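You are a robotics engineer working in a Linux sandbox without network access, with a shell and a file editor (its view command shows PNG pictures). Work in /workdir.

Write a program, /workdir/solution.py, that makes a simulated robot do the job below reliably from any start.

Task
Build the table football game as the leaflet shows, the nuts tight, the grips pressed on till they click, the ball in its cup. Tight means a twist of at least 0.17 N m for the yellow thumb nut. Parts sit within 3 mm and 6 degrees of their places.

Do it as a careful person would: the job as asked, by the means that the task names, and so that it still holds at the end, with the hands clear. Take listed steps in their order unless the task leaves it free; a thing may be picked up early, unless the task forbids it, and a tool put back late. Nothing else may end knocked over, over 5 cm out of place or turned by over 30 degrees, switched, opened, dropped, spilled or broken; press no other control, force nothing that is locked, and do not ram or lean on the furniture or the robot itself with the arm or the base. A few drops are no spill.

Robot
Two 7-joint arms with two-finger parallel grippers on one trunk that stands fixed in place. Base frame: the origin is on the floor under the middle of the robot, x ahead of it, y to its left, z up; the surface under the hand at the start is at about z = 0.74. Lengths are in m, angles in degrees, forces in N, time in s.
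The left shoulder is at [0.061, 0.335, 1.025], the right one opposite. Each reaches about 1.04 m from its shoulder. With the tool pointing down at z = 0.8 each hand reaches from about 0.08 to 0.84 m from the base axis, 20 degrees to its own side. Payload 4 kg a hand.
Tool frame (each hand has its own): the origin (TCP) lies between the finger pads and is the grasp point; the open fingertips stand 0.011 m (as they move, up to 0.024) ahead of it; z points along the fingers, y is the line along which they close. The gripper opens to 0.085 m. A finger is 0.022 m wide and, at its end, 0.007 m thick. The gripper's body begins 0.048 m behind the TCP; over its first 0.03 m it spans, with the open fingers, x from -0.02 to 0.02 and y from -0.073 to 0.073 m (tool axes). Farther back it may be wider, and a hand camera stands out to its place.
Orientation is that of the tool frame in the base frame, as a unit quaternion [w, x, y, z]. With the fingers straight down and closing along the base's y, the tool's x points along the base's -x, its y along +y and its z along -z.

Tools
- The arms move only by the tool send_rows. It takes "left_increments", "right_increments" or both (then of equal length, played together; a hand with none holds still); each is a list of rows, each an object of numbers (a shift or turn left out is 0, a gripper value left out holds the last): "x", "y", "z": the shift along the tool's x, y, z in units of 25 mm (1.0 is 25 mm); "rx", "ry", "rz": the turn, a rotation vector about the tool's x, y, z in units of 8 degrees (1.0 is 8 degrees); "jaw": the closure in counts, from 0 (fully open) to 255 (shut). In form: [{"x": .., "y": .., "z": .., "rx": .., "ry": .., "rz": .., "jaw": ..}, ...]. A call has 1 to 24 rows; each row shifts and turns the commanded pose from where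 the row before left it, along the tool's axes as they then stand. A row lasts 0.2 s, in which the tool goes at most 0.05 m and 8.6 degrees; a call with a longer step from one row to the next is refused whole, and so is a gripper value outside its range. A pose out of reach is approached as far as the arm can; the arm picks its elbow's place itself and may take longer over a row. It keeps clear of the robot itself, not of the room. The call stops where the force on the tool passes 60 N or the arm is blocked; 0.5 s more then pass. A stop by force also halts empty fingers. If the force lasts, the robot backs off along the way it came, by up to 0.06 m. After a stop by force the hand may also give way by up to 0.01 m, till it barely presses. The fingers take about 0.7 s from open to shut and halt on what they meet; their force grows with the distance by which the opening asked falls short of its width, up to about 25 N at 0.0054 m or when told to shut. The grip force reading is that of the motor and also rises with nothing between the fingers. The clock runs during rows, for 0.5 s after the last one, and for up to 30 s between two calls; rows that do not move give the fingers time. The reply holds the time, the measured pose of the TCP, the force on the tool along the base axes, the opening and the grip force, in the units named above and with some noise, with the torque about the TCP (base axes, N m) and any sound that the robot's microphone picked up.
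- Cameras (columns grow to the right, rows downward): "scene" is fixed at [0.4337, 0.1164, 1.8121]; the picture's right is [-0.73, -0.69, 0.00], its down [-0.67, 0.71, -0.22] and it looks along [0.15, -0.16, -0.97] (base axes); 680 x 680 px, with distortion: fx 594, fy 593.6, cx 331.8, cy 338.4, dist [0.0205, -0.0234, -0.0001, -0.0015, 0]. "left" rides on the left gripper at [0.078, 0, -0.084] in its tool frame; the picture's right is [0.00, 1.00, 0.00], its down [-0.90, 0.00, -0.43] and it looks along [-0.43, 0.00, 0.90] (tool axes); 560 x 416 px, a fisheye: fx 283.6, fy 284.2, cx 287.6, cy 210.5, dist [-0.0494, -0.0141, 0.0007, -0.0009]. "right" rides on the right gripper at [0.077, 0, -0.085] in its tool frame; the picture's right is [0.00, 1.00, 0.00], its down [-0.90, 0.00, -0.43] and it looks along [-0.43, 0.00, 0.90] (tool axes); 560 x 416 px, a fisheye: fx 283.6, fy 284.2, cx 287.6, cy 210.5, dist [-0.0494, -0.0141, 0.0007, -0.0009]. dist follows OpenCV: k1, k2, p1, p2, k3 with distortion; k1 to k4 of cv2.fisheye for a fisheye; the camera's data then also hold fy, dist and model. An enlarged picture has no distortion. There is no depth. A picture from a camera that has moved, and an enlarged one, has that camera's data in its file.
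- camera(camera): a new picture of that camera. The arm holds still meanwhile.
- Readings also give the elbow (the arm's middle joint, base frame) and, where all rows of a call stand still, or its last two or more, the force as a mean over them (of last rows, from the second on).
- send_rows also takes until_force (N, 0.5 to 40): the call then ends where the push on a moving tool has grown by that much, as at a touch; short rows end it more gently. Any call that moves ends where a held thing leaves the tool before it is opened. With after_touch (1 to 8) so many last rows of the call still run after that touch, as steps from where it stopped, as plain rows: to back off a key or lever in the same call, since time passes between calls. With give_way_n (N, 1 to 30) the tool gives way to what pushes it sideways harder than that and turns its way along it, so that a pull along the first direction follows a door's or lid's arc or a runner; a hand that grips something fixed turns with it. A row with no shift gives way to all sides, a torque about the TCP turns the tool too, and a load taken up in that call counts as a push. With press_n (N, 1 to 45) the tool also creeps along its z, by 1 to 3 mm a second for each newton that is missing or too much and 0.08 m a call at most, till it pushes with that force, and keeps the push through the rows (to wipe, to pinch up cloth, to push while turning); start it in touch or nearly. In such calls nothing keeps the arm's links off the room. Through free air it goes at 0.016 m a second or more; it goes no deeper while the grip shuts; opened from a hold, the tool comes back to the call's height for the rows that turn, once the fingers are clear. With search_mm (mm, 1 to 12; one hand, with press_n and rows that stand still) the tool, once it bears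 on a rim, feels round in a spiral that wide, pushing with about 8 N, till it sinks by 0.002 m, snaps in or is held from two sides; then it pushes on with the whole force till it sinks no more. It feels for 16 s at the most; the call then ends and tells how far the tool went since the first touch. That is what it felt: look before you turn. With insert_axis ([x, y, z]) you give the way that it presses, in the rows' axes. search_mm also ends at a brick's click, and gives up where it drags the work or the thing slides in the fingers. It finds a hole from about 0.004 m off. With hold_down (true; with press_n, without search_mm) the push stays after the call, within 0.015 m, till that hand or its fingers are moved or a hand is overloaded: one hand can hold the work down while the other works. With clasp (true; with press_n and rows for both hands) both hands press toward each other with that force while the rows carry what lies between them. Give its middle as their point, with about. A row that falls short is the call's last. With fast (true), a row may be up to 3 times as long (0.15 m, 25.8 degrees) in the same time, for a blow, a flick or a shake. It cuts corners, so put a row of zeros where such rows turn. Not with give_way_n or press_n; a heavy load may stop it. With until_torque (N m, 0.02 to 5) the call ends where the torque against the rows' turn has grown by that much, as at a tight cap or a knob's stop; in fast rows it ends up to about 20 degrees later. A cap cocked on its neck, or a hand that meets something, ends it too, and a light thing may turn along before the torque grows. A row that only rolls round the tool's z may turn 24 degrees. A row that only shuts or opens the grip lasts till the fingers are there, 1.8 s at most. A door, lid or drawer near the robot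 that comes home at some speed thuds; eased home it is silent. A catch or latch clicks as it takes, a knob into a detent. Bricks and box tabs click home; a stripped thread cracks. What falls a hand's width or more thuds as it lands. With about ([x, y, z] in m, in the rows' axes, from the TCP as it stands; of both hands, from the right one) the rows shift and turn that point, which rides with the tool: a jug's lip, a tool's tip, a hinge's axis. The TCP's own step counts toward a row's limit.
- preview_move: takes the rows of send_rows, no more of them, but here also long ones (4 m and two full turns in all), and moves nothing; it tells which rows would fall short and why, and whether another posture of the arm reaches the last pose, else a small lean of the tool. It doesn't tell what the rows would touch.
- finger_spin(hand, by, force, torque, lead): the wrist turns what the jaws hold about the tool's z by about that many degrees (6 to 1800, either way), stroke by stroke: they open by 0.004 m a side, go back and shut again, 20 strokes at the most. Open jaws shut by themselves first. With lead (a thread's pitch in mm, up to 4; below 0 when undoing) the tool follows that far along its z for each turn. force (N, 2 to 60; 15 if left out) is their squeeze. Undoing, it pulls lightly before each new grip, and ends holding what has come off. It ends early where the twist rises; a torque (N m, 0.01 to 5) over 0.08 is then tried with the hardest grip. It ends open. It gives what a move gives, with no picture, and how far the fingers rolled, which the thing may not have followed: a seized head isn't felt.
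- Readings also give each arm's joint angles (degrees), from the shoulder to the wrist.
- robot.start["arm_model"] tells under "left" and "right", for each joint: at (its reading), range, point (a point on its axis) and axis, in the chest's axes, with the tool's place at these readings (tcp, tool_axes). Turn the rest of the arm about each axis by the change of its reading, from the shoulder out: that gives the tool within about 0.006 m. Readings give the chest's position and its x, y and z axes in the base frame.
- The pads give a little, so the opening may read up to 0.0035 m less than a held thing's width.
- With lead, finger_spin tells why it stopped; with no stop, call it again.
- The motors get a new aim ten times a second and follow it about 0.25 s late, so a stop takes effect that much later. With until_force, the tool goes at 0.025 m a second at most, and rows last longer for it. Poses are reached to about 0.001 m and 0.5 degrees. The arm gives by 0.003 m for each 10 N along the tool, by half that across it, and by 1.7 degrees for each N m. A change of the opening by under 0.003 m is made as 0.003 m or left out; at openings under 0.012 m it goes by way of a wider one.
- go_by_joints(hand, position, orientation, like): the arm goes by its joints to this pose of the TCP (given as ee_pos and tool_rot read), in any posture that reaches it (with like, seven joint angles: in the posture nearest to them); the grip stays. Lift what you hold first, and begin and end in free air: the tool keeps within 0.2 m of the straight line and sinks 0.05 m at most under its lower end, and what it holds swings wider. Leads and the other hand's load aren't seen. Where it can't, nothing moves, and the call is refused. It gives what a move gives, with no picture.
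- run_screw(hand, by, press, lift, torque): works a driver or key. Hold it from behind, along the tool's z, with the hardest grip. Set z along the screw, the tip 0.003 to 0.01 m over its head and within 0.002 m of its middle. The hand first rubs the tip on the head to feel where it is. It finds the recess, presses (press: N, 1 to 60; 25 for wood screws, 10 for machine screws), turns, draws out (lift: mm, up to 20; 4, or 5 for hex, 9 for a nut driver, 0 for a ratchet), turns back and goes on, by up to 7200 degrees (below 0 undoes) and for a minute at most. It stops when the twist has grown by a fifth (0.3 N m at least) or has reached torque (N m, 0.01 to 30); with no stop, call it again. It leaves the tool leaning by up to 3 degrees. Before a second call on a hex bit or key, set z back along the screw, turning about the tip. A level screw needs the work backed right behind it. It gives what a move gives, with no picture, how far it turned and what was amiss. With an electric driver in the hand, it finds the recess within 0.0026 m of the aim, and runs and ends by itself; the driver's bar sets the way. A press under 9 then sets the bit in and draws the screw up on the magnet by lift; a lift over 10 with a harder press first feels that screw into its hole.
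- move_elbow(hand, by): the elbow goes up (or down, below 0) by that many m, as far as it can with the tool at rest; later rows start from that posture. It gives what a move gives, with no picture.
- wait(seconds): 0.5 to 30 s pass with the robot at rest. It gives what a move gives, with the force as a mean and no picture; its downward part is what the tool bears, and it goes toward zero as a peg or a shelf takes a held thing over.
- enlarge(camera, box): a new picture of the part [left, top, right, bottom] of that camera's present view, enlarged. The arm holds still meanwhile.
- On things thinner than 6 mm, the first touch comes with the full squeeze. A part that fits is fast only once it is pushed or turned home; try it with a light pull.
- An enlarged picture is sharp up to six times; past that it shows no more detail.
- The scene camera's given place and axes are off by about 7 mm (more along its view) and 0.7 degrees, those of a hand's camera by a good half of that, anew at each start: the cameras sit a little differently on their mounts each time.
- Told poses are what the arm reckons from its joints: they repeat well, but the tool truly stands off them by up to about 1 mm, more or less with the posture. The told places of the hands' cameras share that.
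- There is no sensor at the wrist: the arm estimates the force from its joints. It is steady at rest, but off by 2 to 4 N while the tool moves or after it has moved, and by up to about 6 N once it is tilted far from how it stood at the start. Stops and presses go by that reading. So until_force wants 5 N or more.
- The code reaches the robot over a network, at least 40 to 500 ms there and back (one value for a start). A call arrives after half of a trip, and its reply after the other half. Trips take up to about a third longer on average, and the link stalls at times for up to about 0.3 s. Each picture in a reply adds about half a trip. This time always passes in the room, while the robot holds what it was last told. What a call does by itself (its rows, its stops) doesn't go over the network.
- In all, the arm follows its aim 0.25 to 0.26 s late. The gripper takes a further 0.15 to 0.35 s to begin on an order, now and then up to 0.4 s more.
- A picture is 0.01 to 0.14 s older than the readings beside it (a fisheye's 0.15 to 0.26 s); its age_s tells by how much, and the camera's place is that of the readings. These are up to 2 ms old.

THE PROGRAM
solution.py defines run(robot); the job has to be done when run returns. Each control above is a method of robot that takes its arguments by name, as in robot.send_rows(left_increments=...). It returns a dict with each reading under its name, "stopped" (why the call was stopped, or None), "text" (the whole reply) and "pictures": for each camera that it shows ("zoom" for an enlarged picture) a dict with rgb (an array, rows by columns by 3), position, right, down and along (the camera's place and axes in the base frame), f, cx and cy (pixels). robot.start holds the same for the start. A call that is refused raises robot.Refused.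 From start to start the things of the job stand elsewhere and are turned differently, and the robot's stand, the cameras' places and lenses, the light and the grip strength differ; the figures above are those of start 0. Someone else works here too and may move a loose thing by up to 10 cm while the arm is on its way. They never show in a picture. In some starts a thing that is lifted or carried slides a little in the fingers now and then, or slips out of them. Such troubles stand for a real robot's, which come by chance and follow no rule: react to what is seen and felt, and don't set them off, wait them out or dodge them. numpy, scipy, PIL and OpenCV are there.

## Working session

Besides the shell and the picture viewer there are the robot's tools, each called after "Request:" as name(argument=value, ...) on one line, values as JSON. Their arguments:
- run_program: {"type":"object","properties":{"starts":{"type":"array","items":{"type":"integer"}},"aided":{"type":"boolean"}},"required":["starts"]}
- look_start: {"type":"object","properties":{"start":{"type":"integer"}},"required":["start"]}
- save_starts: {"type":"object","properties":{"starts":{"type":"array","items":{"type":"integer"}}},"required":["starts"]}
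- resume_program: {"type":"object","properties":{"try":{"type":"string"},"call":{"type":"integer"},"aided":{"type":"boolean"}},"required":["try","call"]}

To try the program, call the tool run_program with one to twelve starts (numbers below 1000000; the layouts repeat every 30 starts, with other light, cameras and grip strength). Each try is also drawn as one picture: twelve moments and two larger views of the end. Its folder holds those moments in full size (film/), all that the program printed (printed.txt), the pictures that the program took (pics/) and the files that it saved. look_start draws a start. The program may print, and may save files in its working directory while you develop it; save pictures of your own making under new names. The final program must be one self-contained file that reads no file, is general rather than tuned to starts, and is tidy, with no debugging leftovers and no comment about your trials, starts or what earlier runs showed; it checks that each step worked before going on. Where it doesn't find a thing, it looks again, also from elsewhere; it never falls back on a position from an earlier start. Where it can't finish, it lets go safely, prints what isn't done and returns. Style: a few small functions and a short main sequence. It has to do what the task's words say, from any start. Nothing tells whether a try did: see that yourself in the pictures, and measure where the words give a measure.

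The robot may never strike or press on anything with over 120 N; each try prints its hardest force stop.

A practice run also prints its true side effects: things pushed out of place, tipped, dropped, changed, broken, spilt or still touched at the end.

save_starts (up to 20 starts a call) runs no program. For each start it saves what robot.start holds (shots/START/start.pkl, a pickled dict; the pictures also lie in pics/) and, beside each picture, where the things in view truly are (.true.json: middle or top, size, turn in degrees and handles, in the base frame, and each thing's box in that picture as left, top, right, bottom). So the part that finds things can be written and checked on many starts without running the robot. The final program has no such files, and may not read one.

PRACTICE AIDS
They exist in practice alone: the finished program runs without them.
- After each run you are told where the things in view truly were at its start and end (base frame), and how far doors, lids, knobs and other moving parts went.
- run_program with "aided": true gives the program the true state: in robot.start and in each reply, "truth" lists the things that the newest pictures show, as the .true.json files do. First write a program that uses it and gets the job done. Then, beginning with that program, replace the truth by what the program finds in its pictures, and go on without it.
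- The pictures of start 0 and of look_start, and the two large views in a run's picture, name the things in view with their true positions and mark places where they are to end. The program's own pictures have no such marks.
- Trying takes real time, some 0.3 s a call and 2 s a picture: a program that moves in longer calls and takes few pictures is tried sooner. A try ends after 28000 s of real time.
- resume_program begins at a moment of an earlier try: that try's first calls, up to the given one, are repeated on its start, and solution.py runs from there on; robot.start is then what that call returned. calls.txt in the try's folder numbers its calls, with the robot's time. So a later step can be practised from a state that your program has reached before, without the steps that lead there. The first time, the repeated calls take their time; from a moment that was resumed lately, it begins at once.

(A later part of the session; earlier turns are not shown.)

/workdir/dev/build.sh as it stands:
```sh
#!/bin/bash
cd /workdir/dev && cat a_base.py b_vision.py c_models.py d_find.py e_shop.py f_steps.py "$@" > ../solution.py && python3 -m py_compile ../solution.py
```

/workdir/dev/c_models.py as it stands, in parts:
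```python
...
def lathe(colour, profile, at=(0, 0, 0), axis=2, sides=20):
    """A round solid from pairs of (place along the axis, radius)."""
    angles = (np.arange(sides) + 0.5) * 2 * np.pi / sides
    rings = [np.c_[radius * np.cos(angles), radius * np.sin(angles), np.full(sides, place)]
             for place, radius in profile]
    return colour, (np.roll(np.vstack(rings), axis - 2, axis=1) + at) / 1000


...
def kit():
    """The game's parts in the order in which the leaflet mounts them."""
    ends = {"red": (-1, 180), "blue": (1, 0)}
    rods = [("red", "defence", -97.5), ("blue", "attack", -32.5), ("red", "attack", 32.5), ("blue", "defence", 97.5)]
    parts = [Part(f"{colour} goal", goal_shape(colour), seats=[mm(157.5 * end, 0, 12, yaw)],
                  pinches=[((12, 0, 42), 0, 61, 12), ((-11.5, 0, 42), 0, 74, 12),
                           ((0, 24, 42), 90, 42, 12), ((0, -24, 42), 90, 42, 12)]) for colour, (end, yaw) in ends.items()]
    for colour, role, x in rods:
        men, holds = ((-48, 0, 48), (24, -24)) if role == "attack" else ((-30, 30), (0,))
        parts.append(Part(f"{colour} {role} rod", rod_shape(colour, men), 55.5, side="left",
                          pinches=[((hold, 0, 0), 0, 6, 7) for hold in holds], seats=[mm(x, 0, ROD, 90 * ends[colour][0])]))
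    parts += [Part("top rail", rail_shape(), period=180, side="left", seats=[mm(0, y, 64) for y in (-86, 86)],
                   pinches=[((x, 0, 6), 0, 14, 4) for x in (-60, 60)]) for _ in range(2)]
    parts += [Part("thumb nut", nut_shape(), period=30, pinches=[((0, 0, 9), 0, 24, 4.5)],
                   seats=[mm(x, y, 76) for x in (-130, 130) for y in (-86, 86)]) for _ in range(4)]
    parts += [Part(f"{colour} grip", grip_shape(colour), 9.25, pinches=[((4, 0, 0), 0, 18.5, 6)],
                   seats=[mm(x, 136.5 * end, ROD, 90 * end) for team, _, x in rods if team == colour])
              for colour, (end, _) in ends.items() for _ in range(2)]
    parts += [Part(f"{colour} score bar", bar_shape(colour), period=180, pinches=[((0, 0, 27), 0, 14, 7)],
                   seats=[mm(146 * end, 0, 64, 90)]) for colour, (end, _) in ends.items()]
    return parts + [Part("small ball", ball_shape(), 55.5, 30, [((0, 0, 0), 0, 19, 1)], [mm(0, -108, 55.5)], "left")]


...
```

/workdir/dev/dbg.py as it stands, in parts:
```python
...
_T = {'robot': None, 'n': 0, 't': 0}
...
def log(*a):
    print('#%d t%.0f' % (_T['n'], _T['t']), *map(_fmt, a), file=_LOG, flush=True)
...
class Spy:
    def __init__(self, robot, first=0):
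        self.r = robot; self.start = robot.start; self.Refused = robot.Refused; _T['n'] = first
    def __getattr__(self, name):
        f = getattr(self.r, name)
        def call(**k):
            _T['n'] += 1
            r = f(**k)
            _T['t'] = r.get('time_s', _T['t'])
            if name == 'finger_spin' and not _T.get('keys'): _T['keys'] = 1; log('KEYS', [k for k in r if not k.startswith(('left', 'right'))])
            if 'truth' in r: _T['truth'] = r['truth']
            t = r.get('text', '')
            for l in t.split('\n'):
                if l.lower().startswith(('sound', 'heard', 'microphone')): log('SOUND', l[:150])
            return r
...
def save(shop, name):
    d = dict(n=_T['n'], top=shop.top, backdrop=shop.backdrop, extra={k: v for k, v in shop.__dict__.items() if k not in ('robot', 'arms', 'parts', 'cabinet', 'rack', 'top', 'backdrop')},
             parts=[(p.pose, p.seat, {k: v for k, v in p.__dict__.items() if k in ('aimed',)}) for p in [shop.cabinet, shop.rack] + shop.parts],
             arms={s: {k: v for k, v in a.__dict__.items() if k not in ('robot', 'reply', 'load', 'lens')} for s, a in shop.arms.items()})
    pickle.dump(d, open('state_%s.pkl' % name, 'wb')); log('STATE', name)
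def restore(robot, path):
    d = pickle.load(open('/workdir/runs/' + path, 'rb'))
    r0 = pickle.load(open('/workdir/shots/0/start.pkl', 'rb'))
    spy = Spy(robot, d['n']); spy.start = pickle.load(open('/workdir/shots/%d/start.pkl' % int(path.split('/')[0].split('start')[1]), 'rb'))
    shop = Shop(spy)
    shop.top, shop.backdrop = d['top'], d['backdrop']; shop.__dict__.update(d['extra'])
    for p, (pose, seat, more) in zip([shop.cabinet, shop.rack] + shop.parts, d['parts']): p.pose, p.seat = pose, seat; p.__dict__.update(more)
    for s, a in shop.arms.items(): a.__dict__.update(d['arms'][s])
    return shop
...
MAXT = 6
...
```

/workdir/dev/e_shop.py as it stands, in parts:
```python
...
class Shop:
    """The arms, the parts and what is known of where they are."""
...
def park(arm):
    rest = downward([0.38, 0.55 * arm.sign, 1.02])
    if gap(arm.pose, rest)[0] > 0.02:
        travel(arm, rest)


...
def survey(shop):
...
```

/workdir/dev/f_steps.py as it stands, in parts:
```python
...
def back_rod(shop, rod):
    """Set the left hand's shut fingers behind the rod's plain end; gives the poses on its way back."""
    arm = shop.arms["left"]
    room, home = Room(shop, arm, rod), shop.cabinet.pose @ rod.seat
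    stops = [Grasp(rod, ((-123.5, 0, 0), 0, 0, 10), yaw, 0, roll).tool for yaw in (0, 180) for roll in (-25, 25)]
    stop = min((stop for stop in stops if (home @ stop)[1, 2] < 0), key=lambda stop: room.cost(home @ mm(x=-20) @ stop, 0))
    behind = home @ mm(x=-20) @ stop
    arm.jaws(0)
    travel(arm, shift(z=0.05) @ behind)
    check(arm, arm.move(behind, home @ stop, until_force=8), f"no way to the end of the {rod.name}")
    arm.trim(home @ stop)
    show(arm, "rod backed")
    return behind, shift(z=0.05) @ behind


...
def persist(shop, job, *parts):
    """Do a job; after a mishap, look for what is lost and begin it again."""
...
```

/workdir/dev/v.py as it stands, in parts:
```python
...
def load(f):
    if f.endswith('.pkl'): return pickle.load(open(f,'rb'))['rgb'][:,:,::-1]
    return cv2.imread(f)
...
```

View /workdir/dev/v.png

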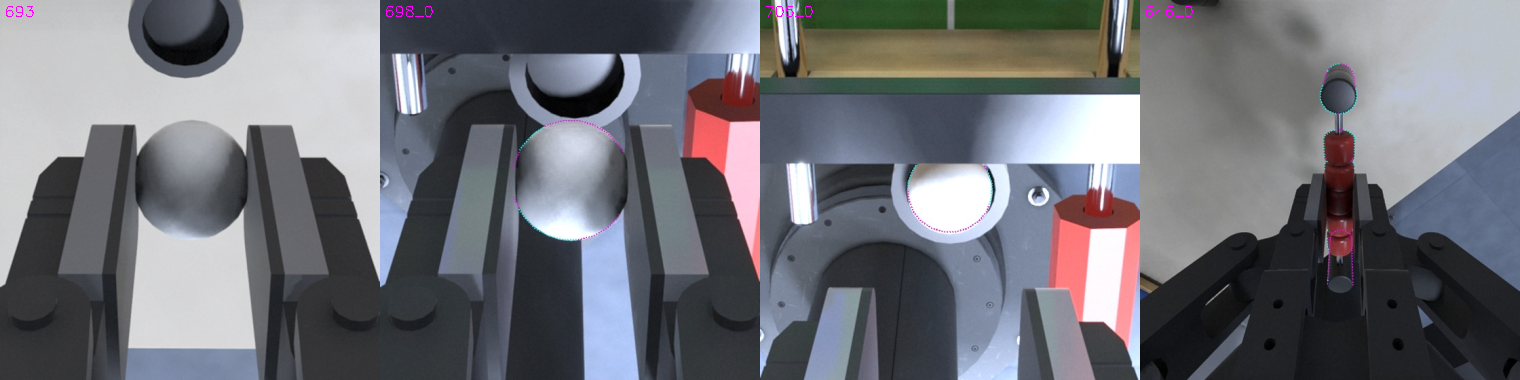

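```bash
cd /workdir/dev && python3 - <<'E'
s=open('c_models.py').read()
s=s.replace("136.5 * end","138 * end")
s=s.replace("""    return [lathe("dark", [(0, 7), (35, 7)], (side * 52, 0, 0)) for side in (-1, 1)] + \\
        [lathe(colour, [(-6.3, 5), (-4.3, 7), (4.3, 7), (6.3, 5)], (13.5 * bead, 0, 27), 0, 12) for bead in range(-2, 3)]""",
"""    solids = [lathe(colour, [(-6.3, 5), (-4.3, 7), (4.3, 7), (6.3, 5)], (13.5 * bead, 0, 27), 0, 12) for bead in range(-2, 3)]
    for side in (-1, 1):
        solids += [lathe("hidden", [(0, 6.8), (34, 6.8)], (side * 52, 0, 0)), lathe("dark", [(34, 7), (35, 7)], (side * 52, 0, 0))]
    return solids""")
open('c_models.py','w').write(s)
s=open('f_steps.py').read()
s=s.replace("(-123.5, 0, 0)","(-123, 0, 0)")
open('f_steps.py','w').write(s)
s=open('dbg.py').read()
s=s.replace("    d = dict(n=_T['n'], top","    d = dict(start=_T['start'], n=_T['n'], top")
s=s.replace("    r0 = pickle.load(open('/workdir/shots/0/start.pkl', 'rb'))\n","")
s=s.replace("spy.start = pickle.load(open('/workdir/shots/%d/start.pkl' % int(path.split('/')[0].split('start')[1]), 'rb'))","spy.start = _T['start'] = d['start']")
s=s.replace("self.Refused = robot.Refused; _T['n'] = first","self.Refused = robot.Refused; _T['n'] = first\n        if not first: _T['start'] = dict(robot.start, pictures={k: dict(v, rgb=None) for k, v in robot.start['pictures'].items()})")
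s=s.replace("top=shop.top, backdrop=shop.backdrop","top=shop.top, backdrop=shop.backdrop.astype('f2')").replace("d['top'], d['backdrop'];","d['top'], d['backdrop'].astype('f4');")
s=s.replace("            t = r.get('text', '')\n","            t = r.get('text', '')\n            if r.get('stopped') and 'as was asked' not in r['stopped'] and 'torque asked' not in r['stopped'] and 'it sank' not in r['stopped']: log('STOPPED', r['stopped'][:250])\n")
open('dbg.py','w').write(s)
E
cat > x4.py <<'E'
SNUG=0.3;MAXT=4
def run(robot):
    shop=Shop(Spy(robot))
    survey(shop)
    save(shop,'survey')
    persist(shop,make_room)
    save(shop,'room')
    for i,p in enumerate(shop.parts):
        persist(shop,{'nut':screw_nut,'grip':press_grip}.get(p.kind,mount),p)
        save(shop,str(i))
    for a in shop.arms.values(): park(a)
    log('DONE')
E
./build.sh dbg.py x4.py; df -h /workdir | tail -1; du -sh /workdir/runs/019_start0/*
```

```text
/dev/vda        252G  2.4G   79G   3% /
16K	/workdir/runs/019_start0/calls.txt
2.3M	/workdir/runs/019_start0/f
2.3M	/workdir/runs/019_start0/film
1.2M	/workdir/runs/019_start0/film.png
12K	/workdir/runs/019_start0/log.txt
21M	/workdir/runs/019_start0/pics
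0	/workdir/runs/019_start0/printed.txt
64K	/workdir/runs/019_start0/solution.py
1.6M	/workdir/runs/019_start0/state_12.pkl
1.6M	/workdir/runs/019_start0/state_13.pkl
1.6M	/workdir/runs/019_start0/state_14.pkl
1.6M	/workdir/runs/019_start0/state_15.pkl
1.6M	/workdir/runs/019_start0/state_16.pkl
1.6M	/workdir/runs/019_start0/state_17.pkl
1.6M	/workdir/runs/019_start0/state_18.pkl
46M	/workdir/runs/019_start0/v
```

Request:
run_program(starts=[31,33,36,38,39,41,46,47,48,51,53,56], aided=true)

```text
start 31: the program ran to its end; ended at 2012 s after 787 calls; force stops 0; side effects: none; picture: runs/020_start31/film.png
truly, at the start (base frame, m): football cabinet middle [0.728, 0.076, 0.784], turned -100.0 degrees; red defence rod middle [0.663, 0.334, 0.783], turned -90.0 degrees; blue attack rod middle [0.686, 0.294, 0.783], turned 90.0 degrees; red attack rod middle [0.663, 0.426, 0.783], turned -90.0 degrees; blue defence rod middle [0.686, 0.386, 0.783], turned 90.0 degrees; red goal middle [0.901, -0.2, 0.766], turned -154.0 degrees; red score bar middle [0.516, -0.206, 0.757], turned 28.0 degrees; top rail middle [0.467, 0.06, 0.746], turned -90.0 degrees; blue goal middle [0.642, -0.462, 0.766], turned -104.0 degrees; blue score bar middle [0.555, -0.065, 0.757], turned -178.0 degrees; top rail middle [0.431, 0.071, 0.746], turned -91.0 degrees; small ball middle [0.573, 0.36, 0.795], turned -90.0 degrees; red rod grip middle [0.787, -0.248, 0.749], turned -99.0 degrees; blue rod grip middle [0.684, -0.26, 0.749], turned 109.0 degrees; red rod grip middle [0.674, -0.342, 0.749], turned -81.0 degrees; blue rod grip middle [0.527, -0.332, 0.749], turned 74.0 degrees
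truly, at the end (base frame, m): football cabinet middle [0.516, -0.068, 0.784], turned -90.0 degrees; red defence rod middle [0.521, 0.031, 0.786], turned -90.0 degrees; blue attack rod middle [0.543, -0.035, 0.786], turned 89.0 degrees; red attack rod middle [0.52, -0.101, 0.786], turned -90.0 degrees; blue defence rod middle [0.541, -0.165, 0.786], turned 90.0 degrees; red goal middle [0.532, 0.089, 0.778], turned 90.0 degrees; red score bar middle [0.532, 0.079, 0.821], turned 90.0 degrees; top rail middle [0.445, -0.067, 0.81], turned -91.0 degrees; blue goal middle [0.53, -0.225, 0.778], turned -91.0 degrees; blue score bar middle [0.53, -0.214, 0.821], turned -90.0 degrees; top rail middle [0.617, -0.068, 0.81], turned 90.0 degrees; small ball middle [0.424, -0.067, 0.795], turned -92.0 degrees; red rod grip middle [0.394, 0.032, 0.798], turned -90.0 degrees; blue rod grip middle [0.669, -0.037, 0.798], turned 89.0 degrees; red rod grip middle [0.394, -0.101, 0.798], turned -90.0 degrees; blue rod grip middle [0.667, -0.167, 0.798], turned 90.0 degrees

start 33: the program ran to its end; ended at 2065 s after 822 calls; force stops 0; side effects: none; picture: runs/020_start33/film.png
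truly, at the start (base frame, m): football cabinet middle [0.683, 0.045, 0.784], turned -92.0 degrees; red defence rod middle [0.663, 0.334, 0.783], turned -90.0 degrees; blue attack rod middle [0.686, 0.294, 0.783], turned 90.0 degrees; red attack rod middle [0.663, 0.426, 0.783], turned -90.0 degrees; blue defence rod middle [0.686, 0.386, 0.783], turned 90.0 degrees; red goal middle [0.696, -0.204, 0.766], turned 0.0 degrees; red score bar middle [0.498, -0.176, 0.757], turned -7.0 degrees; top rail middle [0.465, 0.091, 0.746], turned -89.0 degrees; blue goal middle [0.662, -0.405, 0.766], turned -134.0 degrees; blue score bar middle [0.54, -0.19, 0.757], turned 0.0 degrees; top rail middle [0.516, 0.133, 0.746], turned -83.0 degrees; small ball middle [0.573, 0.36, 0.795], turned -90.0 degrees; red rod grip middle [0.762, -0.257, 0.749], turned -62.0 degrees; blue rod grip middle [0.629, -0.325, 0.749], turned 108.0 degrees; red rod grip middle [0.549, -0.334, 0.749], turned -91.0 degrees; blue rod grip middle [0.48, -0.33, 0.749], turned 120.0 degrees
truly, at the end (base frame, m): football cabinet middle [0.519, -0.063, 0.784], turned -90.0 degrees; red defence rod middle [0.523, 0.035, 0.786], turned -90.0 degrees; blue attack rod middle [0.544, -0.03, 0.786], turned 90.0 degrees; red attack rod middle [0.524, -0.097, 0.786], turned -89.0 degrees; blue defence rod middle [0.545, -0.164, 0.786], turned 90.0 degrees; red goal middle [0.534, 0.094, 0.778], turned 90.0 degrees; red score bar middle [0.533, 0.082, 0.821], turned -90.0 degrees; top rail middle [0.447, -0.063, 0.81], turned -90.0 degrees; blue goal middle [0.534, -0.221, 0.778], turned -90.0 degrees; blue score bar middle [0.534, -0.209, 0.821], turned 90.0 degrees; top rail middle [0.62, -0.064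, 0.81], turned -90.0 degrees; small ball middle [0.427, -0.064, 0.795], turned -89.0 degrees; red rod grip middle [0.397, 0.034, 0.798], turned -90.0 degrees; blue rod grip middle [0.67, -0.029, 0.798], turned 90.0 degrees; red rod grip middle [0.397, -0.098, 0.798], turned -89.0 degrees; blue rod grip middle [0.671, -0.162, 0.798], turned 90.0 degrees

start 36: the program ran to its end; ended at 329 s after 158 calls; force stops 0; side effects: none; picture: runs/020_start36/film.png
truly, at the start (base frame, m): football cabinet middle [0.741, 0.033, 0.784], turned -94.0 degrees; red defence rod middle [0.713, 0.334, 0.783], turned -90.0 degrees; blue attack rod middle [0.736, 0.294, 0.783], turned 90.0 degrees; red attack rod middle [0.713, 0.426, 0.783], turned -90.0 degrees; blue defence rod middle [0.736, 0.386, 0.783], turned 90.0 degrees; red goal middle [0.651, -0.214, 0.766], turned 101.0 degrees; red score bar middle [0.567, -0.205, 0.757], turned -4.0 degrees; top rail middle [0.503, 0.027, 0.746], turned -92.0 degrees; blue goal middle [0.669, -0.463, 0.766], turned -161.0 degrees; blue score bar middle [0.544, -0.442, 0.757], turned 52.0 degrees; top rail middle [0.595, 0.107, 0.746], turned -88.0 degrees; small ball middle [0.623, 0.36, 0.795], turned -90.0 degrees; red rod grip middle [0.764, -0.314, 0.749], turned -89.0 degrees; blue rod grip middle [0.76, -0.237, 0.749], turned 57.0 degrees; red rod grip middle [0.688, -0.295, 0.749], turned -77.0 degrees; blue rod grip middle [0.588, -0.322, 0.749], turned 109.0 degrees
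truly, at the end (base frame, m): football cabinet middle [0.741, 0.033, 0.784], turned -94.0 degrees; red defence rod middle [0.713, 0.334, 0.783], turned -90.0 degrees; blue attack rod middle [0.736, 0.294, 0.783], turned 90.0 degrees; red attack rod middle [0.713, 0.426, 0.783], turned -90.0 degrees; blue defence rod middle [0.736, 0.386, 0.783], turned 90.0 degrees; red goal middle [0.598, -0.543, 0.766], turned 102.0 degrees; red score bar middle [0.714, -0.391, 0.757], turned 41.0 degrees; top rail middle [0.52, 0.353, 0.746], turned -92.0 degrees; blue goal middle [0.669, -0.463, 0.766], turned -161.0 degrees; blue score bar middle [0.544, -0.442, 0.757], turned 52.0 degrees; top rail middle [0.658, 0.558, 0.746], turned -178.0 degrees; small ball middle [0.623, 0.36, 0.795], turned -90.0 degrees; red rod grip middle [0.764, -0.314, 0.749], turned -89.0 degrees; blue rod grip middle [0.76, -0.237, 0.749], turned 57.0 degrees; red rod grip middle [0.688, -0.295, 0.749], turned -77.0 degrees; blue rod grip middle [0.588, -0.322, 0.749], turned 109.0 degrees

start 38: the program ran to its end; ended at 2289 s after 935 calls; force stops 0; side effects: none; picture: runs/020_start38/film.png
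truly, at the start (base frame, m): football cabinet middle [0.715, 0.151, 0.784], turned -68.0 degrees; red defence rod middle [0.663, 0.434, 0.783], turned -90.0 degrees; blue attack rod middle [0.686, 0.394, 0.783], turned 90.0 degrees; red attack rod middle [0.663, 0.526, 0.783], turned -90.0 degrees; blue defence rod middle [0.686, 0.486, 0.783], turned 90.0 degrees; red goal middle [0.593, -0.119, 0.766], turned 159.0 degrees; red score bar middle [0.651, -0.407, 0.757], turned 31.0 degrees; top rail middle [0.462, 0.202, 0.746], turned 89.0 degrees; blue goal middle [0.848, -0.181, 0.766], turned 149.0 degrees; blue score bar middle [0.819, -0.309, 0.757], turned 71.0 degrees; top rail middle [0.517, 0.179, 0.746], turned -91.0 degrees; small ball middle [0.573, 0.46, 0.795], turned -90.0 degrees; red rod grip middle [0.726, -0.111, 0.749], turned -127.0 degrees; blue rod grip middle [0.733, -0.192, 0.749], turned 103.0 degrees; red rod grip middle [0.474, -0.142, 0.749], turned -118.0 degrees; blue rod grip middle [0.545, -0.22, 0.749], turned 119.0 degrees
truly, at the end (base frame, m): football cabinet middle [0.514, -0.065, 0.784], turned -89.0 degrees; red defence rod middle [0.518, 0.033, 0.786], turned -89.0 degrees; blue attack rod middle [0.54, -0.032, 0.786], turned 91.0 degrees; red attack rod middle [0.518, -0.098, 0.786], turned -89.0 degrees; blue defence rod middle [0.542, -0.164, 0.786], turned 91.0 degrees; red goal middle [0.527, 0.092, 0.778], turned 91.0 degrees; red score bar middle [0.528, 0.081, 0.821], turned 91.0 degrees; top rail middle [0.443, -0.066, 0.81], turned 91.0 degrees; blue goal middle [0.531, -0.223, 0.778], turned -89.0 degrees; blue score bar middle [0.531, -0.212, 0.821], turned 90.0 degrees; top rail middle [0.615, -0.064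, 0.81], turned 90.0 degrees; small ball middle [0.421, -0.067, 0.795], turned -89.0 degrees; red rod grip middle [0.391, 0.032, 0.798], turned -89.0 degrees; blue rod grip middle [0.666, -0.031, 0.798], turned 91.0 degrees; red rod grip middle [0.392, -0.1, 0.798], turned -89.0 degrees; blue rod grip middle [0.668, -0.162, 0.798], turned 91.0 degrees

start 39: the program ran to its end; ended at 2115 s after 824 calls; force stops 0; side effects: none; picture: runs/020_start39/film.png
truly, at the start (base frame, m): football cabinet middle [0.718, 0.027, 0.784], turned 83.0 degrees; red defence rod middle [0.663, 0.284, 0.783], turned -90.0 degrees; blue attack rod middle [0.686, 0.244, 0.783], turned 90.0 degrees; red attack rod middle [0.663, 0.376, 0.783], turned -90.0 degrees; blue defence rod middle [0.686, 0.336, 0.783], turned 90.0 degrees; red goal middle [0.568, -0.246, 0.766], turned 99.0 degrees; red score bar middle [0.477, -0.23, 0.757], turned -22.0 degrees; top rail middle [0.452, 0.021, 0.746], turned 88.0 degrees; blue goal middle [0.772, -0.241, 0.766], turned 163.0 degrees; blue score bar middle [0.505, -0.491, 0.757], turned 99.0 degrees; top rail middle [0.508, 0.0, 0.746], turned -89.0 degrees; small ball middle [0.573, 0.31, 0.795], turned -90.0 degrees; red rod grip middle [0.716, -0.347, 0.749], turned -97.0 degrees; blue rod grip middle [0.664, -0.247, 0.749], turned 83.0 degrees; red rod grip middle [0.629, -0.34, 0.749], turned -64.0 degrees; blue rod grip middle [0.477, -0.327, 0.749], turned 72.0 degrees
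truly, at the end (base frame, m): football cabinet middle [0.547, -0.068, 0.784], turned 90.0 degrees; red defence rod middle [0.543, -0.166, 0.786], turned 90.0 degrees; blue attack rod middle [0.52, -0.1, 0.786], turned -90.0 degrees; red attack rod middle [0.543, -0.035, 0.786], turned 90.0 degrees; blue defence rod middle [0.521, 0.031, 0.786], turned -90.0 degrees; red goal middle [0.531, -0.225, 0.778], turned -90.0 degrees; red score bar middle [0.532, -0.214, 0.821], turned -90.0 degrees; top rail middle [0.618, -0.069, 0.81], turned 90.0 degrees; blue goal middle [0.533, 0.09, 0.778], turned 90.0 degrees; blue score bar middle [0.533, 0.078, 0.821], turned 90.0 degrees; top rail middle [0.447, -0.067, 0.81], turned 90.0 degrees; small ball middle [0.573, 0.31, 0.795], turned -90.0 degrees; red rod grip middle [0.67, -0.166, 0.798], turned 90.0 degrees; blue rod grip middle [0.393, -0.1, 0.798], turned -90.0 degrees; red rod grip middle [0.67, -0.036, 0.798], turned 90.0 degrees; blue rod grip middle [0.395, 0.031, 0.798], turned -90.0 degrees

start 41: the program ran to its end; ended at 2139 s after 815 calls; force stops 0; side effects: none; picture: runs/020_start41/film.png
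truly, at the start (base frame, m): football cabinet middle [0.706, 0.058, 0.784], turned -92.0 degrees; red defence rod middle [0.663, 0.334, 0.783], turned -90.0 degrees; blue attack rod middle [0.686, 0.294, 0.783], turned 90.0 degrees; red attack rod middle [0.663, 0.426, 0.783], turned -90.0 degrees; blue defence rod middle [0.686, 0.386, 0.783], turned 90.0 degrees; red goal middle [0.561, -0.234, 0.766], turned 111.0 degrees; red score bar middle [0.796, -0.167, 0.757], turned -84.0 degrees; top rail middle [0.47, 0.149, 0.746], turned 90.0 degrees; blue goal middle [0.876, -0.351, 0.766], turned -85.0 degrees; blue score bar middle [0.46, -0.1, 0.757], turned 172.0 degrees; top rail middle [0.521, 0.013, 0.746], turned -96.0 degrees; small ball middle [0.573, 0.36, 0.795], turned -90.0 degrees; red rod grip middle [0.711, -0.32, 0.749], turned -72.0 degrees; blue rod grip middle [0.661, -0.183, 0.749], turned 117.0 degrees; red rod grip middle [0.459, -0.211, 0.749], turned -81.0 degrees; blue rod grip middle [0.589, -0.331, 0.749], turned 81.0 degrees
truly, at the end (base frame, m): football cabinet middle [0.515, -0.064, 0.784], turned -90.0 degrees; red defence rod middle [0.521, 0.035, 0.786], turned -90.0 degrees; blue attack rod middle [0.542, -0.031, 0.786], turned 90.0 degrees; red attack rod middle [0.519, -0.097, 0.786], turned -90.0 degrees; blue defence rod middle [0.54, -0.163, 0.786], turned 90.0 degrees; red goal middle [0.53, 0.093, 0.778], turned 90.0 degrees; red score bar middle [0.531, 0.082, 0.821], turned -90.0 degrees; top rail middle [0.443, -0.063, 0.81], turned 90.0 degrees; blue goal middle [0.528, -0.221, 0.778], turned -90.0 degrees; blue score bar middle [0.529, -0.21, 0.821], turned 89.0 degrees; top rail middle [0.616, -0.065,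 0.81], turned 90.0 degrees; small ball middle [0.422, -0.064, 0.795], turned -90.0 degrees; red rod grip middle [0.394, 0.035, 0.798], turned -90.0 degrees; blue rod grip middle [0.667, -0.164, 0.798], turned 90.0 degrees; red rod grip middle [0.393, -0.097, 0.798], turned -90.0 degrees; blue rod grip middle [0.669, -0.032, 0.798], turned 89.0 degrees

start 46: the program ran to its end; ended at 676 s after 291 calls; force stops 0; side effects: none; picture: runs/020_start46/film.png
truly, at the start (base frame, m): football cabinet middle [0.78, 0.023, 0.784], turned -85.0 degrees; red defence rod middle [0.713, 0.334, 0.783], turned -90.0 degrees; blue attack rod middle [0.736, 0.294, 0.783], turned 90.0 degrees; red attack rod middle [0.713, 0.426, 0.783], turned -90.0 degrees; blue defence rod middle [0.736, 0.386, 0.783], turned 90.0 degrees; red goal middle [0.703, -0.445, 0.766], turned -114.0 degrees; red score bar middle [0.543, -0.194, 0.757], turned 2.0 degrees; top rail middle [0.533, 0.066, 0.746], turned -90.0 degrees; blue goal middle [0.863, -0.25, 0.766], turned 129.0 degrees; blue score bar middle [0.593, -0.196, 0.757], turned 16.0 degrees; top rail middle [0.585, 0.101, 0.746], turned -86.0 degrees; small ball middle [0.623, 0.36, 0.795], turned -90.0 degrees; red rod grip middle [0.764, -0.214, 0.749], turned -90.0 degrees; blue rod grip middle [0.706, -0.321, 0.749], turned 57.0 degrees; red rod grip middle [0.597, -0.288, 0.749], turned -91.0 degrees; blue rod grip middle [0.514, -0.314, 0.749], turned 95.0 degrees
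truly, at the end (base frame, m): football cabinet middle [0.555, -0.065, 0.784], turned -89.0 degrees; red defence rod middle [0.713, 0.334, 0.783], turned -90.0 degrees; blue attack rod middle [0.736, 0.294, 0.783], turned 90.0 degrees; red attack rod middle [0.713, 0.426, 0.783], turned -90.0 degrees; blue defence rod middle [0.736, 0.386, 0.783], turned 90.0 degrees; red goal middle [0.566, 0.093, 0.778], turned 91.0 degrees; red score bar middle [0.588, -0.398, 0.757], turned 47.0 degrees; top rail middle [0.516, 0.341, 0.746], turned -91.0 degrees; blue goal middle [0.863, -0.25, 0.766], turned 129.0 degrees; blue score bar middle [0.539, -0.528, 0.757], turned 16.0 degrees; top rail middle [0.657, 0.555, 0.746], turned -175.0 degrees; small ball middle [0.623, 0.36, 0.795], turned -90.0 degrees; red rod grip middle [0.674, -0.567, 0.749], turned -90.0 degrees; blue rod grip middle [0.706, -0.321, 0.749], turned 57.0 degrees; red rod grip middle [0.597, -0.288, 0.749], turned -91.0 degrees; blue rod grip middle [0.514, -0.314, 0.749], turned 95.0 degrees

start 47: the program ran to its end; ended at 2029 s after 781 calls; force stops 0; side effects: none; picture: runs/020_start47/film.png
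truly, at the start (base frame, m): football cabinet middle [0.756, 0.083, 0.784], turned 93.0 degrees; red defence rod middle [0.664, 0.334, 0.783], turned -90.0 degrees; blue attack rod middle [0.686, 0.294, 0.783], turned 90.0 degrees; red attack rod middle [0.664, 0.426, 0.783], turned -90.0 degrees; blue defence rod middle [0.686, 0.386, 0.783], turned 90.0 degrees; red goal middle [0.536, -0.388, 0.766], turned -95.0 degrees; red score bar middle [0.533, -0.197, 0.757], turned 8.0 degrees; top rail middle [0.579, 0.115, 0.746], turned -82.0 degrees; blue goal middle [0.684, -0.21, 0.766], turned -71.0 degrees; blue score bar middle [0.853, -0.185, 0.757], turned 157.0 degrees; top rail middle [0.468, 0.387, 0.746], turned -92.0 degrees; small ball middle [0.573, 0.36, 0.795], turned -90.0 degrees; red rod grip middle [0.709, -0.289, 0.749], turned -72.0 degrees; blue rod grip middle [0.632, -0.294, 0.749], turned 87.0 degrees; red rod grip middle [0.472, -0.216, 0.749], turned -79.0 degrees; blue rod grip middle [0.503, -0.298, 0.749], turned 74.0 degrees
truly, at the end (base frame, m): football cabinet middle [0.545, -0.065, 0.784], turned 90.0 degrees; red defence rod middle [0.542, -0.164, 0.786], turned 91.0 degrees; blue attack rod middle [0.521, -0.099, 0.786], turned -90.0 degrees; red attack rod middle [0.542, -0.032, 0.786], turned 90.0 degrees; blue defence rod middle [0.519, 0.032, 0.786], turned -89.0 degrees; red goal middle [0.532, -0.223, 0.778], turned -90.0 degrees; red score bar middle [0.532, -0.211, 0.821], turned 90.0 degrees; top rail middle [0.445, -0.065, 0.81], turned 90.0 degrees; blue goal middle [0.529, 0.092, 0.778], turned 90.0 degrees; blue score bar middle [0.53, 0.081, 0.821], turned 90.0 degrees; top rail middle [0.617, -0.065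, 0.81], turned -90.0 degrees; small ball middle [0.639, -0.064, 0.795], turned -91.0 degrees; red rod grip middle [0.668, -0.162, 0.798], turned 91.0 degrees; blue rod grip middle [0.394, -0.099, 0.798], turned -90.0 degrees; red rod grip middle [0.668, -0.032, 0.798], turned 90.0 degrees; blue rod grip middle [0.393, 0.032, 0.798], turned -89.0 degrees

start 48: the program ran to its end; ended at 583 s after 271 calls; force stops 0; side effects: none; picture: runs/020_start48/film.png
truly, at the start (base frame, m): football cabinet middle [0.706, 0.074, 0.784], turned -180.0 degrees; red defence rod middle [0.663, 0.334, 0.783], turned -90.0 degrees; blue attack rod middle [0.686, 0.294, 0.783], turned 90.0 degrees; red attack rod middle [0.663, 0.426, 0.783], turned -90.0 degrees; blue defence rod middle [0.686, 0.386, 0.783], turned 90.0 degrees; red goal middle [0.837, -0.235, 0.766], turned 1.0 degrees; red score bar middle [0.61, -0.185, 0.757], turned -31.0 degrees; top rail middle [0.486, 0.051, 0.746], turned -84.0 degrees; blue goal middle [0.671, -0.473, 0.766], turned 138.0 degrees; blue score bar middle [0.49, -0.186, 0.757], turned 7.0 degrees; top rail middle [0.437, 0.034, 0.746], turned 90.0 degrees; small ball middle [0.573, 0.36, 0.795], turned -90.0 degrees; red rod grip middle [0.726, -0.272, 0.749], turned -85.0 degrees; blue rod grip middle [0.638, -0.329, 0.749], turned 127.0 degrees; red rod grip middle [0.566, -0.317, 0.749], turned -66.0 degrees; blue rod grip middle [0.464, -0.302, 0.749], turned 93.0 degrees
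truly, at the end (base frame, m): football cabinet middle [0.523, -0.072, 0.784], turned -93.0 degrees; red defence rod middle [0.663, 0.334, 0.783], turned -90.0 degrees; blue attack rod middle [0.686, 0.294, 0.783], turned 90.0 degrees; red attack rod middle [0.663, 0.426, 0.783], turned -90.0 degrees; blue defence rod middle [0.686, 0.386, 0.783], turned 90.0 degrees; red goal middle [0.547, 0.084, 0.778], turned 86.0 degrees; red score bar middle [0.553, -0.42, 0.757], turned -31.0 degrees; top rail middle [0.67, 0.503, 0.746], turned -175.0 degrees; blue goal middle [0.539, -0.139, 0.778], turned -99.0 degrees; blue score bar middle [0.47, -0.424, 0.757], turned 7.0 degrees; top rail middle [0.466, 0.398, 0.746], turned 90.0 degrees; small ball middle [0.573, 0.36, 0.795], turned -90.0 degrees; red rod grip middle [0.726, -0.272, 0.749], turned -85.0 degrees; blue rod grip middle [0.638, -0.329, 0.749], turned 127.0 degrees; red rod grip middle [0.566, -0.317, 0.749], turned -66.0 degrees; blue rod grip middle [0.464, -0.302, 0.749], turned 93.0 degrees

start 51: the program ran to its end; ended at 2176 s after 845 calls; force stops 0; side effects: none; picture: runs/020_start51/film.png
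truly, at the start (base frame, m): football cabinet middle [0.727, 0.101, 0.784], turned 84.0 degrees; red defence rod middle [0.663, 0.384, 0.783], turned -90.0 degrees; blue attack rod middle [0.686, 0.344, 0.783], turned 90.0 degrees; red attack rod middle [0.663, 0.476, 0.783], turned -90.0 degrees; blue defence rod middle [0.686, 0.436, 0.783], turned 90.0 degrees; red goal middle [0.836, -0.284, 0.766], turned 70.0 degrees; red score bar middle [0.56, 0.046, 0.757], turned 170.0 degrees; top rail middle [0.455, 0.135, 0.746], turned -92.0 degrees; blue goal middle [0.688, -0.336, 0.766], turned -82.0 degrees; blue score bar middle [0.495, -0.135, 0.757], turned 17.0 degrees; top rail middle [0.511, 0.107, 0.746], turned -90.0 degrees; small ball middle [0.573, 0.41, 0.795], turned -90.0 degrees; red rod grip middle [0.74, -0.267, 0.749], turned -63.0 degrees; blue rod grip middle [0.674, -0.16, 0.749], turned 60.0 degrees; red rod grip middle [0.601, -0.227, 0.749], turned -64.0 degrees; blue rod grip middle [0.525, -0.255, 0.749], turned 83.0 degrees
truly, at the end (base frame, m): football cabinet middle [0.547, -0.065, 0.784], turned 90.0 degrees; red defence rod middle [0.543, -0.162, 0.786], turned 90.0 degrees; blue attack rod middle [0.522, -0.097, 0.786], turned -90.0 degrees; red attack rod middle [0.544, -0.032, 0.786], turned 90.0 degrees; blue defence rod middle [0.523, 0.032, 0.786], turned -90.0 degrees; red goal middle [0.532, -0.222, 0.778], turned -90.0 degrees; red score bar middle [0.532, -0.211, 0.821], turned 90.0 degrees; top rail middle [0.619, -0.064, 0.81], turned -90.0 degrees; blue goal middle [0.532, 0.093, 0.778], turned 90.0 degrees; blue score bar middle [0.533, 0.082, 0.821], turned 90.0 degrees; top rail middle [0.446, -0.064,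 0.81], turned -90.0 degrees; small ball middle [0.641, -0.066, 0.795], turned -90.0 degrees; red rod grip middle [0.67, -0.163, 0.798], turned 90.0 degrees; blue rod grip middle [0.395, -0.097, 0.798], turned -90.0 degrees; red rod grip middle [0.67, -0.033, 0.798], turned 90.0 degrees; blue rod grip middle [0.396, 0.034, 0.798], turned -90.0 degrees

start 53: the program ran to its end; ended at 2155 s after 862 calls; force stops 0; side effects: none; picture: runs/020_start53/film.png
truly, at the start (base frame, m): football cabinet middle [0.662, 0.086, 0.784], turned -88.0 degrees; red defence rod middle [0.664, 0.334, 0.783], turned -90.0 degrees; blue attack rod middle [0.686, 0.294, 0.783], turned 90.0 degrees; red attack rod middle [0.664, 0.426, 0.783], turned -90.0 degrees; blue defence rod middle [0.686, 0.386, 0.783], turned 90.0 degrees; red goal middle [0.648, -0.403, 0.766], turned -95.0 degrees; red score bar middle [0.471, -0.205, 0.757], turned 29.0 degrees; top rail middle [0.441, 0.064, 0.746], turned -90.0 degrees; blue goal middle [0.849, 0.024, 0.766], turned 21.0 degrees; blue score bar middle [0.618, -0.187, 0.757], turned -161.0 degrees; top rail middle [0.51, 0.076, 0.746], turned -88.0 degrees; small ball middle [0.573, 0.36, 0.795], turned -90.0 degrees; red rod grip middle [0.742, -0.253, 0.749], turned -64.0 degrees; blue rod grip middle [0.646, -0.327, 0.749], turned 76.0 degrees; red rod grip middle [0.557, -0.308, 0.749], turned -112.0 degrees; blue rod grip middle [0.468, -0.305, 0.749], turned 67.0 degrees
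truly, at the end (base frame, m): football cabinet middle [0.508, -0.073, 0.784], turned -91.0 degrees; red defence rod middle [0.515, 0.026, 0.786], turned -90.0 degrees; blue attack rod middle [0.535, -0.041, 0.786], turned 89.0 degrees; red attack rod middle [0.512, -0.106, 0.786], turned -90.0 degrees; blue defence rod middle [0.534, -0.172, 0.786], turned 90.0 degrees; red goal middle [0.524, 0.085, 0.778], turned 89.0 degrees; red score bar middle [0.525, 0.073, 0.821], turned 89.0 degrees; top rail middle [0.437, -0.072, 0.81], turned -91.0 degrees; blue goal middle [0.521, -0.23, 0.778], turned -91.0 degrees; blue score bar middle [0.522, -0.219, 0.821], turned -91.0 degrees; top rail middle [0.609, -0.073, 0.81], turned -91.0 degrees; small ball middle [0.415, -0.072, 0.795], turned -92.0 degrees; red rod grip middle [0.388, 0.027, 0.798], turned -90.0 degrees; blue rod grip middle [0.662, -0.041, 0.798], turned 89.0 degrees; red rod grip middle [0.385, -0.105, 0.798], turned -90.0 degrees; blue rod grip middle [0.66, -0.173, 0.798], turned 90.0 degrees

start 56: the program ran to its end; ended at 739 s after 334 calls; force stops 0; side effects: none; picture: runs/020_start56/film.png
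truly, at the start (base frame, m): football cabinet middle [0.734, 0.005, 0.784], turned -97.0 degrees; red defence rod middle [0.663, 0.284, 0.783], turned -90.0 degrees; blue attack rod middle [0.686, 0.244, 0.783], turned 90.0 degrees; red attack rod middle [0.663, 0.376, 0.783], turned -90.0 degrees; blue defence rod middle [0.686, 0.336, 0.783], turned 90.0 degrees; red goal middle [0.531, -0.542, 0.766], turned 146.0 degrees; red score bar middle [0.428, -0.314, 0.757], turned -177.0 degrees; top rail middle [0.565, 0.059, 0.746], turned -89.0 degrees; blue goal middle [0.779, -0.281, 0.766], turned -83.0 degrees; blue score bar middle [0.652, -0.264, 0.757], turned -47.0 degrees; top rail middle [0.521, -0.057, 0.746], turned 91.0 degrees; small ball middle [0.573, 0.31, 0.795], turned -90.0 degrees; red rod grip middle [0.779, -0.348, 0.749], turned -118.0 degrees; blue rod grip middle [0.636, -0.381, 0.749], turned 91.0 degrees; red rod grip middle [0.537, -0.288, 0.749], turned -66.0 degrees; blue rod grip middle [0.511, -0.352, 0.749], turned 88.0 degrees
truly, at the end (base frame, m): football cabinet middle [0.518, -0.079, 0.784], turned -91.0 degrees; red defence rod middle [0.663, 0.284, 0.783], turned -90.0 degrees; blue attack rod middle [0.686, 0.244, 0.783], turned 90.0 degrees; red attack rod middle [0.663, 0.376, 0.783], turned -90.0 degrees; blue defence rod middle [0.686, 0.336, 0.783], turned 90.0 degrees; red goal middle [0.537, 0.077, 0.778], turned 89.0 degrees; red score bar middle [0.464, -0.453, 0.757], turned -177.0 degrees; top rail middle [0.665, 0.45, 0.746], turned -179.0 degrees; blue goal middle [0.779, -0.281, 0.766], turned -83.0 degrees; blue score bar middle [0.653, -0.326, 0.757], turned -92.0 degrees; top rail middle [0.466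, 0.337, 0.746], turned 91.0 degrees; small ball middle [0.573, 0.31, 0.795], turned -90.0 degrees; red rod grip middle [0.779, -0.348, 0.749], turned -118.0 degrees; blue rod grip middle [0.636, -0.381, 0.749], turned 91.0 degrees; red rod grip middle [0.637, -0.5, 0.75], turned -66.0 degrees; blue rod grip middle [0.511, -0.352, 0.749], turned 88.0 degrees
```

```bash
cd /workdir/runs; for d in 020_*; do echo "== $d $(grep STATE $d/log.txt | tail -1)"; grep "TROUBLE\|STOPPED\|DONE" $d/log.txt | grep -v "other way" | cut -c1-200; done; df -h /workdir | tail -1
```

```text
== 020_start31 #786 t2007 STATE 18
#787 t2012 DONE
== 020_start33 #821 t2060 STATE 18
#199 t398 TROUBLE no way down to the red goal
#262 t518 TROUBLE no way down with the blue goal (stopped in row 1 (right hand): the force on the tool changed by as much as was asked; the commanded pose now lies on the row's line, as far along as t
#822 t2065 DONE
== 020_start36 #45 t92 STATE survey
#130 t287 TROUBLE the right hand fell short
#137 t298 TROUBLE the right hand fell short
#144 t308 TROUBLE the right hand fell short
#151 t318 TROUBLE the right hand fell short
#158 t329 TROUBLE the right hand fell short
== 020_start38 #934 t2284 STATE 18
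#81 t175 TROUBLE the thumb nut isn't where it was
#108 t240 TROUBLE the thumb nut isn't where it was
#601 t1590 TROUBLE the fingers missed the thumb nut
#935 t2289 DONE
== 020_start39 #810 t2094 STATE 17
#101 t235 TROUBLE no way down to the top rail
#811 t2098 TROUBLE the small ball can't be moved
#816 t2105 TROUBLE the small ball can't be moved
#820 t2110 TROUBLE the small ball can't be moved
#824 t2115 TROUBLE the small ball can't be moved
== 020_start41 #814 t2134 STATE 18
#600 t1786 TROUBLE the left hand fell short
#815 t2139 DONE
== 020_start46 #206 t472 STATE 0
#137 t318 TROUBLE the right hand fell short
#213 t489 TROUBLE the blue goal isn't where it was
#240 t559 TROUBLE the blue goal isn't where it was
#267 t633 TROUBLE the blue goal isn't where it was
#291 t676 TROUBLE it isn't found
== 020_start47 #780 t2023 STATE 18
#781 t2029 DONE
== 020_start48 #190 t406 STATE 0
#157 t350 TROUBLE the right hand fell short
#201 t428 STOPPED stopped in row 21 (right hand): the held thing left the tool; the commanded pose is now the measured one
#201 t428 TROUBLE stopped in row 21 (right hand): the held thing left the tool; the commanded pose is now the measured one
#223 t462 TROUBLE it isn't found
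#247 t521 TROUBLE it isn't found
#271 t583 TROUBLE it isn't found
== 020_start51 #844 t2170 STATE 18
#86 t189 TROUBLE no way down to the top rail
#273 t557 TROUBLE the blue goal isn't where it was
#845 t2176 DONE
== 020_start53 #861 t2151 STATE 18
#181 t376 TROUBLE the fingers missed the blue goal
#211 t446 TROUBLE the fingers missed the blue goal
#241 t519 TROUBLE the fingers missed the blue goal
#426 t818 TROUBLE no way to the top rail (fell short)
#862 t2155 DONE
== 020_start56 #218 t476 STATE 0
#238 t509 TROUBLE it isn't found
#260 t567 TROUBLE it isn't found
#286 t626 TROUBLE it isn't found
#308 t677 TROUBLE it isn't found
#334 t739 TROUBLE it isn't found
/dev/vda        252G  4.9G   77G   6% /
```

```bash
cd /workdir/runs
c() { grep -E "^#($2) " 020_start$1/log.txt | cut -c1-${3:-230}; echo; }
c 36 "12[0-9]|130" 330; c 41 "59[5-9]|600" 330;  c 46 "13[0-7]" 330; c 48 "15[0-7]" 330; c 53 "42[0-6]"
```

```text
#120 t262 grasp top rail 0.014 14
#122 t264 hold top rail 0.7523 0.9551 0.7651 [-1.09  0.06  0.47] [-0.    0.39  0.09] TRUE [-1.11 -0.71  0.09] {'yaw': -88.0, 'tilt': 0}
#124 t273 set down l [719.0 560.5 766.1 y1.7 s0.2] off [0. 0. 0.] F [0.7 0.6 2.5] T [-0.12, -0.04, 0.32] o 0.014 41.7 J [-22  71 -12  36  12  74  13] stopped in row 2 (left hand): the force on the tool changed by as much as was asked; the commanded pose now lies on the row's line, as far along as the tool got
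#127 t280 relocate blue grip 0.01557 [4.0 0.0 18.2 y0.0] [572.0 -398.0 749.2 y-33.1]
#130 t287 SHORT r [759.0 -243.7 929.1 y-32.8 s0.4] off [0. 0. 0.] F [1.1 0.1 0.8] T [-0.04, 0.16, -0.05] o 0.0323 0 J [  6  72 -24   4  24 104 -41] None
#130 t287 [380.0 -550.0 1020.0 y0.0] [764.1 -239.6 930.0 y-33.1] [764.1 -239.6 857.4 y-33.1] 
#130 t287 TROUBLE the right hand fell short

#600 t1786 SHORT l [675.9 -90.9 865.1 y-0.2 s25.2] off [0. 0. 0.] F [-1.3  1.8  1.7] T [-0.01, -0.24, -0.02] o 0 22.8 J [ 20  64 -19  40  -6  66 -24] None
#600 t1786 [380.0 550.0 1020.0 y0.0] [672.3 -91.6 930.0 y-0.6 s25.0] [672.3 -91.6 861.4 y-0.6 s25.0] oint angles: [19.6, 64.1, -18.7, 40.0, -6.2, 65.6, -24.1]
#600 t1786 TROUBLE the left hand fell short

#133 t311 grasp red grip 0.0183 18.5
#135 t313 hold red grip 0.5905 0.9999 0.7802 [-0.04  0.63 -0.79] [-0.02  0.36  0.06] TRUE [ 0.47 -0.11 -0.06] {'yaw': -90.0, 'tilt': 90}
#137 t318 SHORT r [758.4 -215.6 918.4 y0.0 s0.4] off [0. 0. 0.] F [ 0.1  0.4 -1.3] T [-0.01, -0.05, -0.08] o 0.0183 28.6 J [  9  74 -21   2  21 104 -10] None
#137 t318 [764.1 -216.8 930.0 y-0.4 s0.5] [670.3 -567.4 930.0 y0.1 s0.4] [670.3 -567.4 826.3 y0.1 s0.4] e: 0.0
#137 t318 TROUBLE the right hand fell short

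#153 t344 grasp red goal 0.0607 61
#155 t345 hold red goal 0.4936 0.9334 0.5566 [-1.79  0.65  1.34] [-0.01 -0.74 -0.05] TRUE [-1.3   0.3   0.15] {'yaw': 1.0, 'tilt': 0}
#157 t350 SHORT r [845.4 -235.7 919.5 y0.9 s15.4] off [0. 0. 0.] F [ 0.3 -0.1 -0.3] T [-0.02, -0.15, -0.01] o 0.0607 32.1 J [  7  75 -15   1  17  89  -7] None
#157 t350 [847.7 -235.0 930.0 y0.8 s15.0] [727.5 -369.3 930.0 y0.2 s15.7] [727.5 -369.3 851.4 y0.2 s15.7] oint angles: [-49.7, 13.9, -19.0, 96.4, 4.7, 70.5, 29.8]
#157 t350 TROUBLE the right hand fell short

#422 t812 inspect top rail 0.3853 [667.2 500.6 740.0 y1.9] (0.001138,0.3808)
#424 t814 inspect top rail 0.4317 [667.3 500.6 740.0 y1.9] (0.0011,0.3665)
#426 t818 TROUBLE no way to the top rail (fell short)
```

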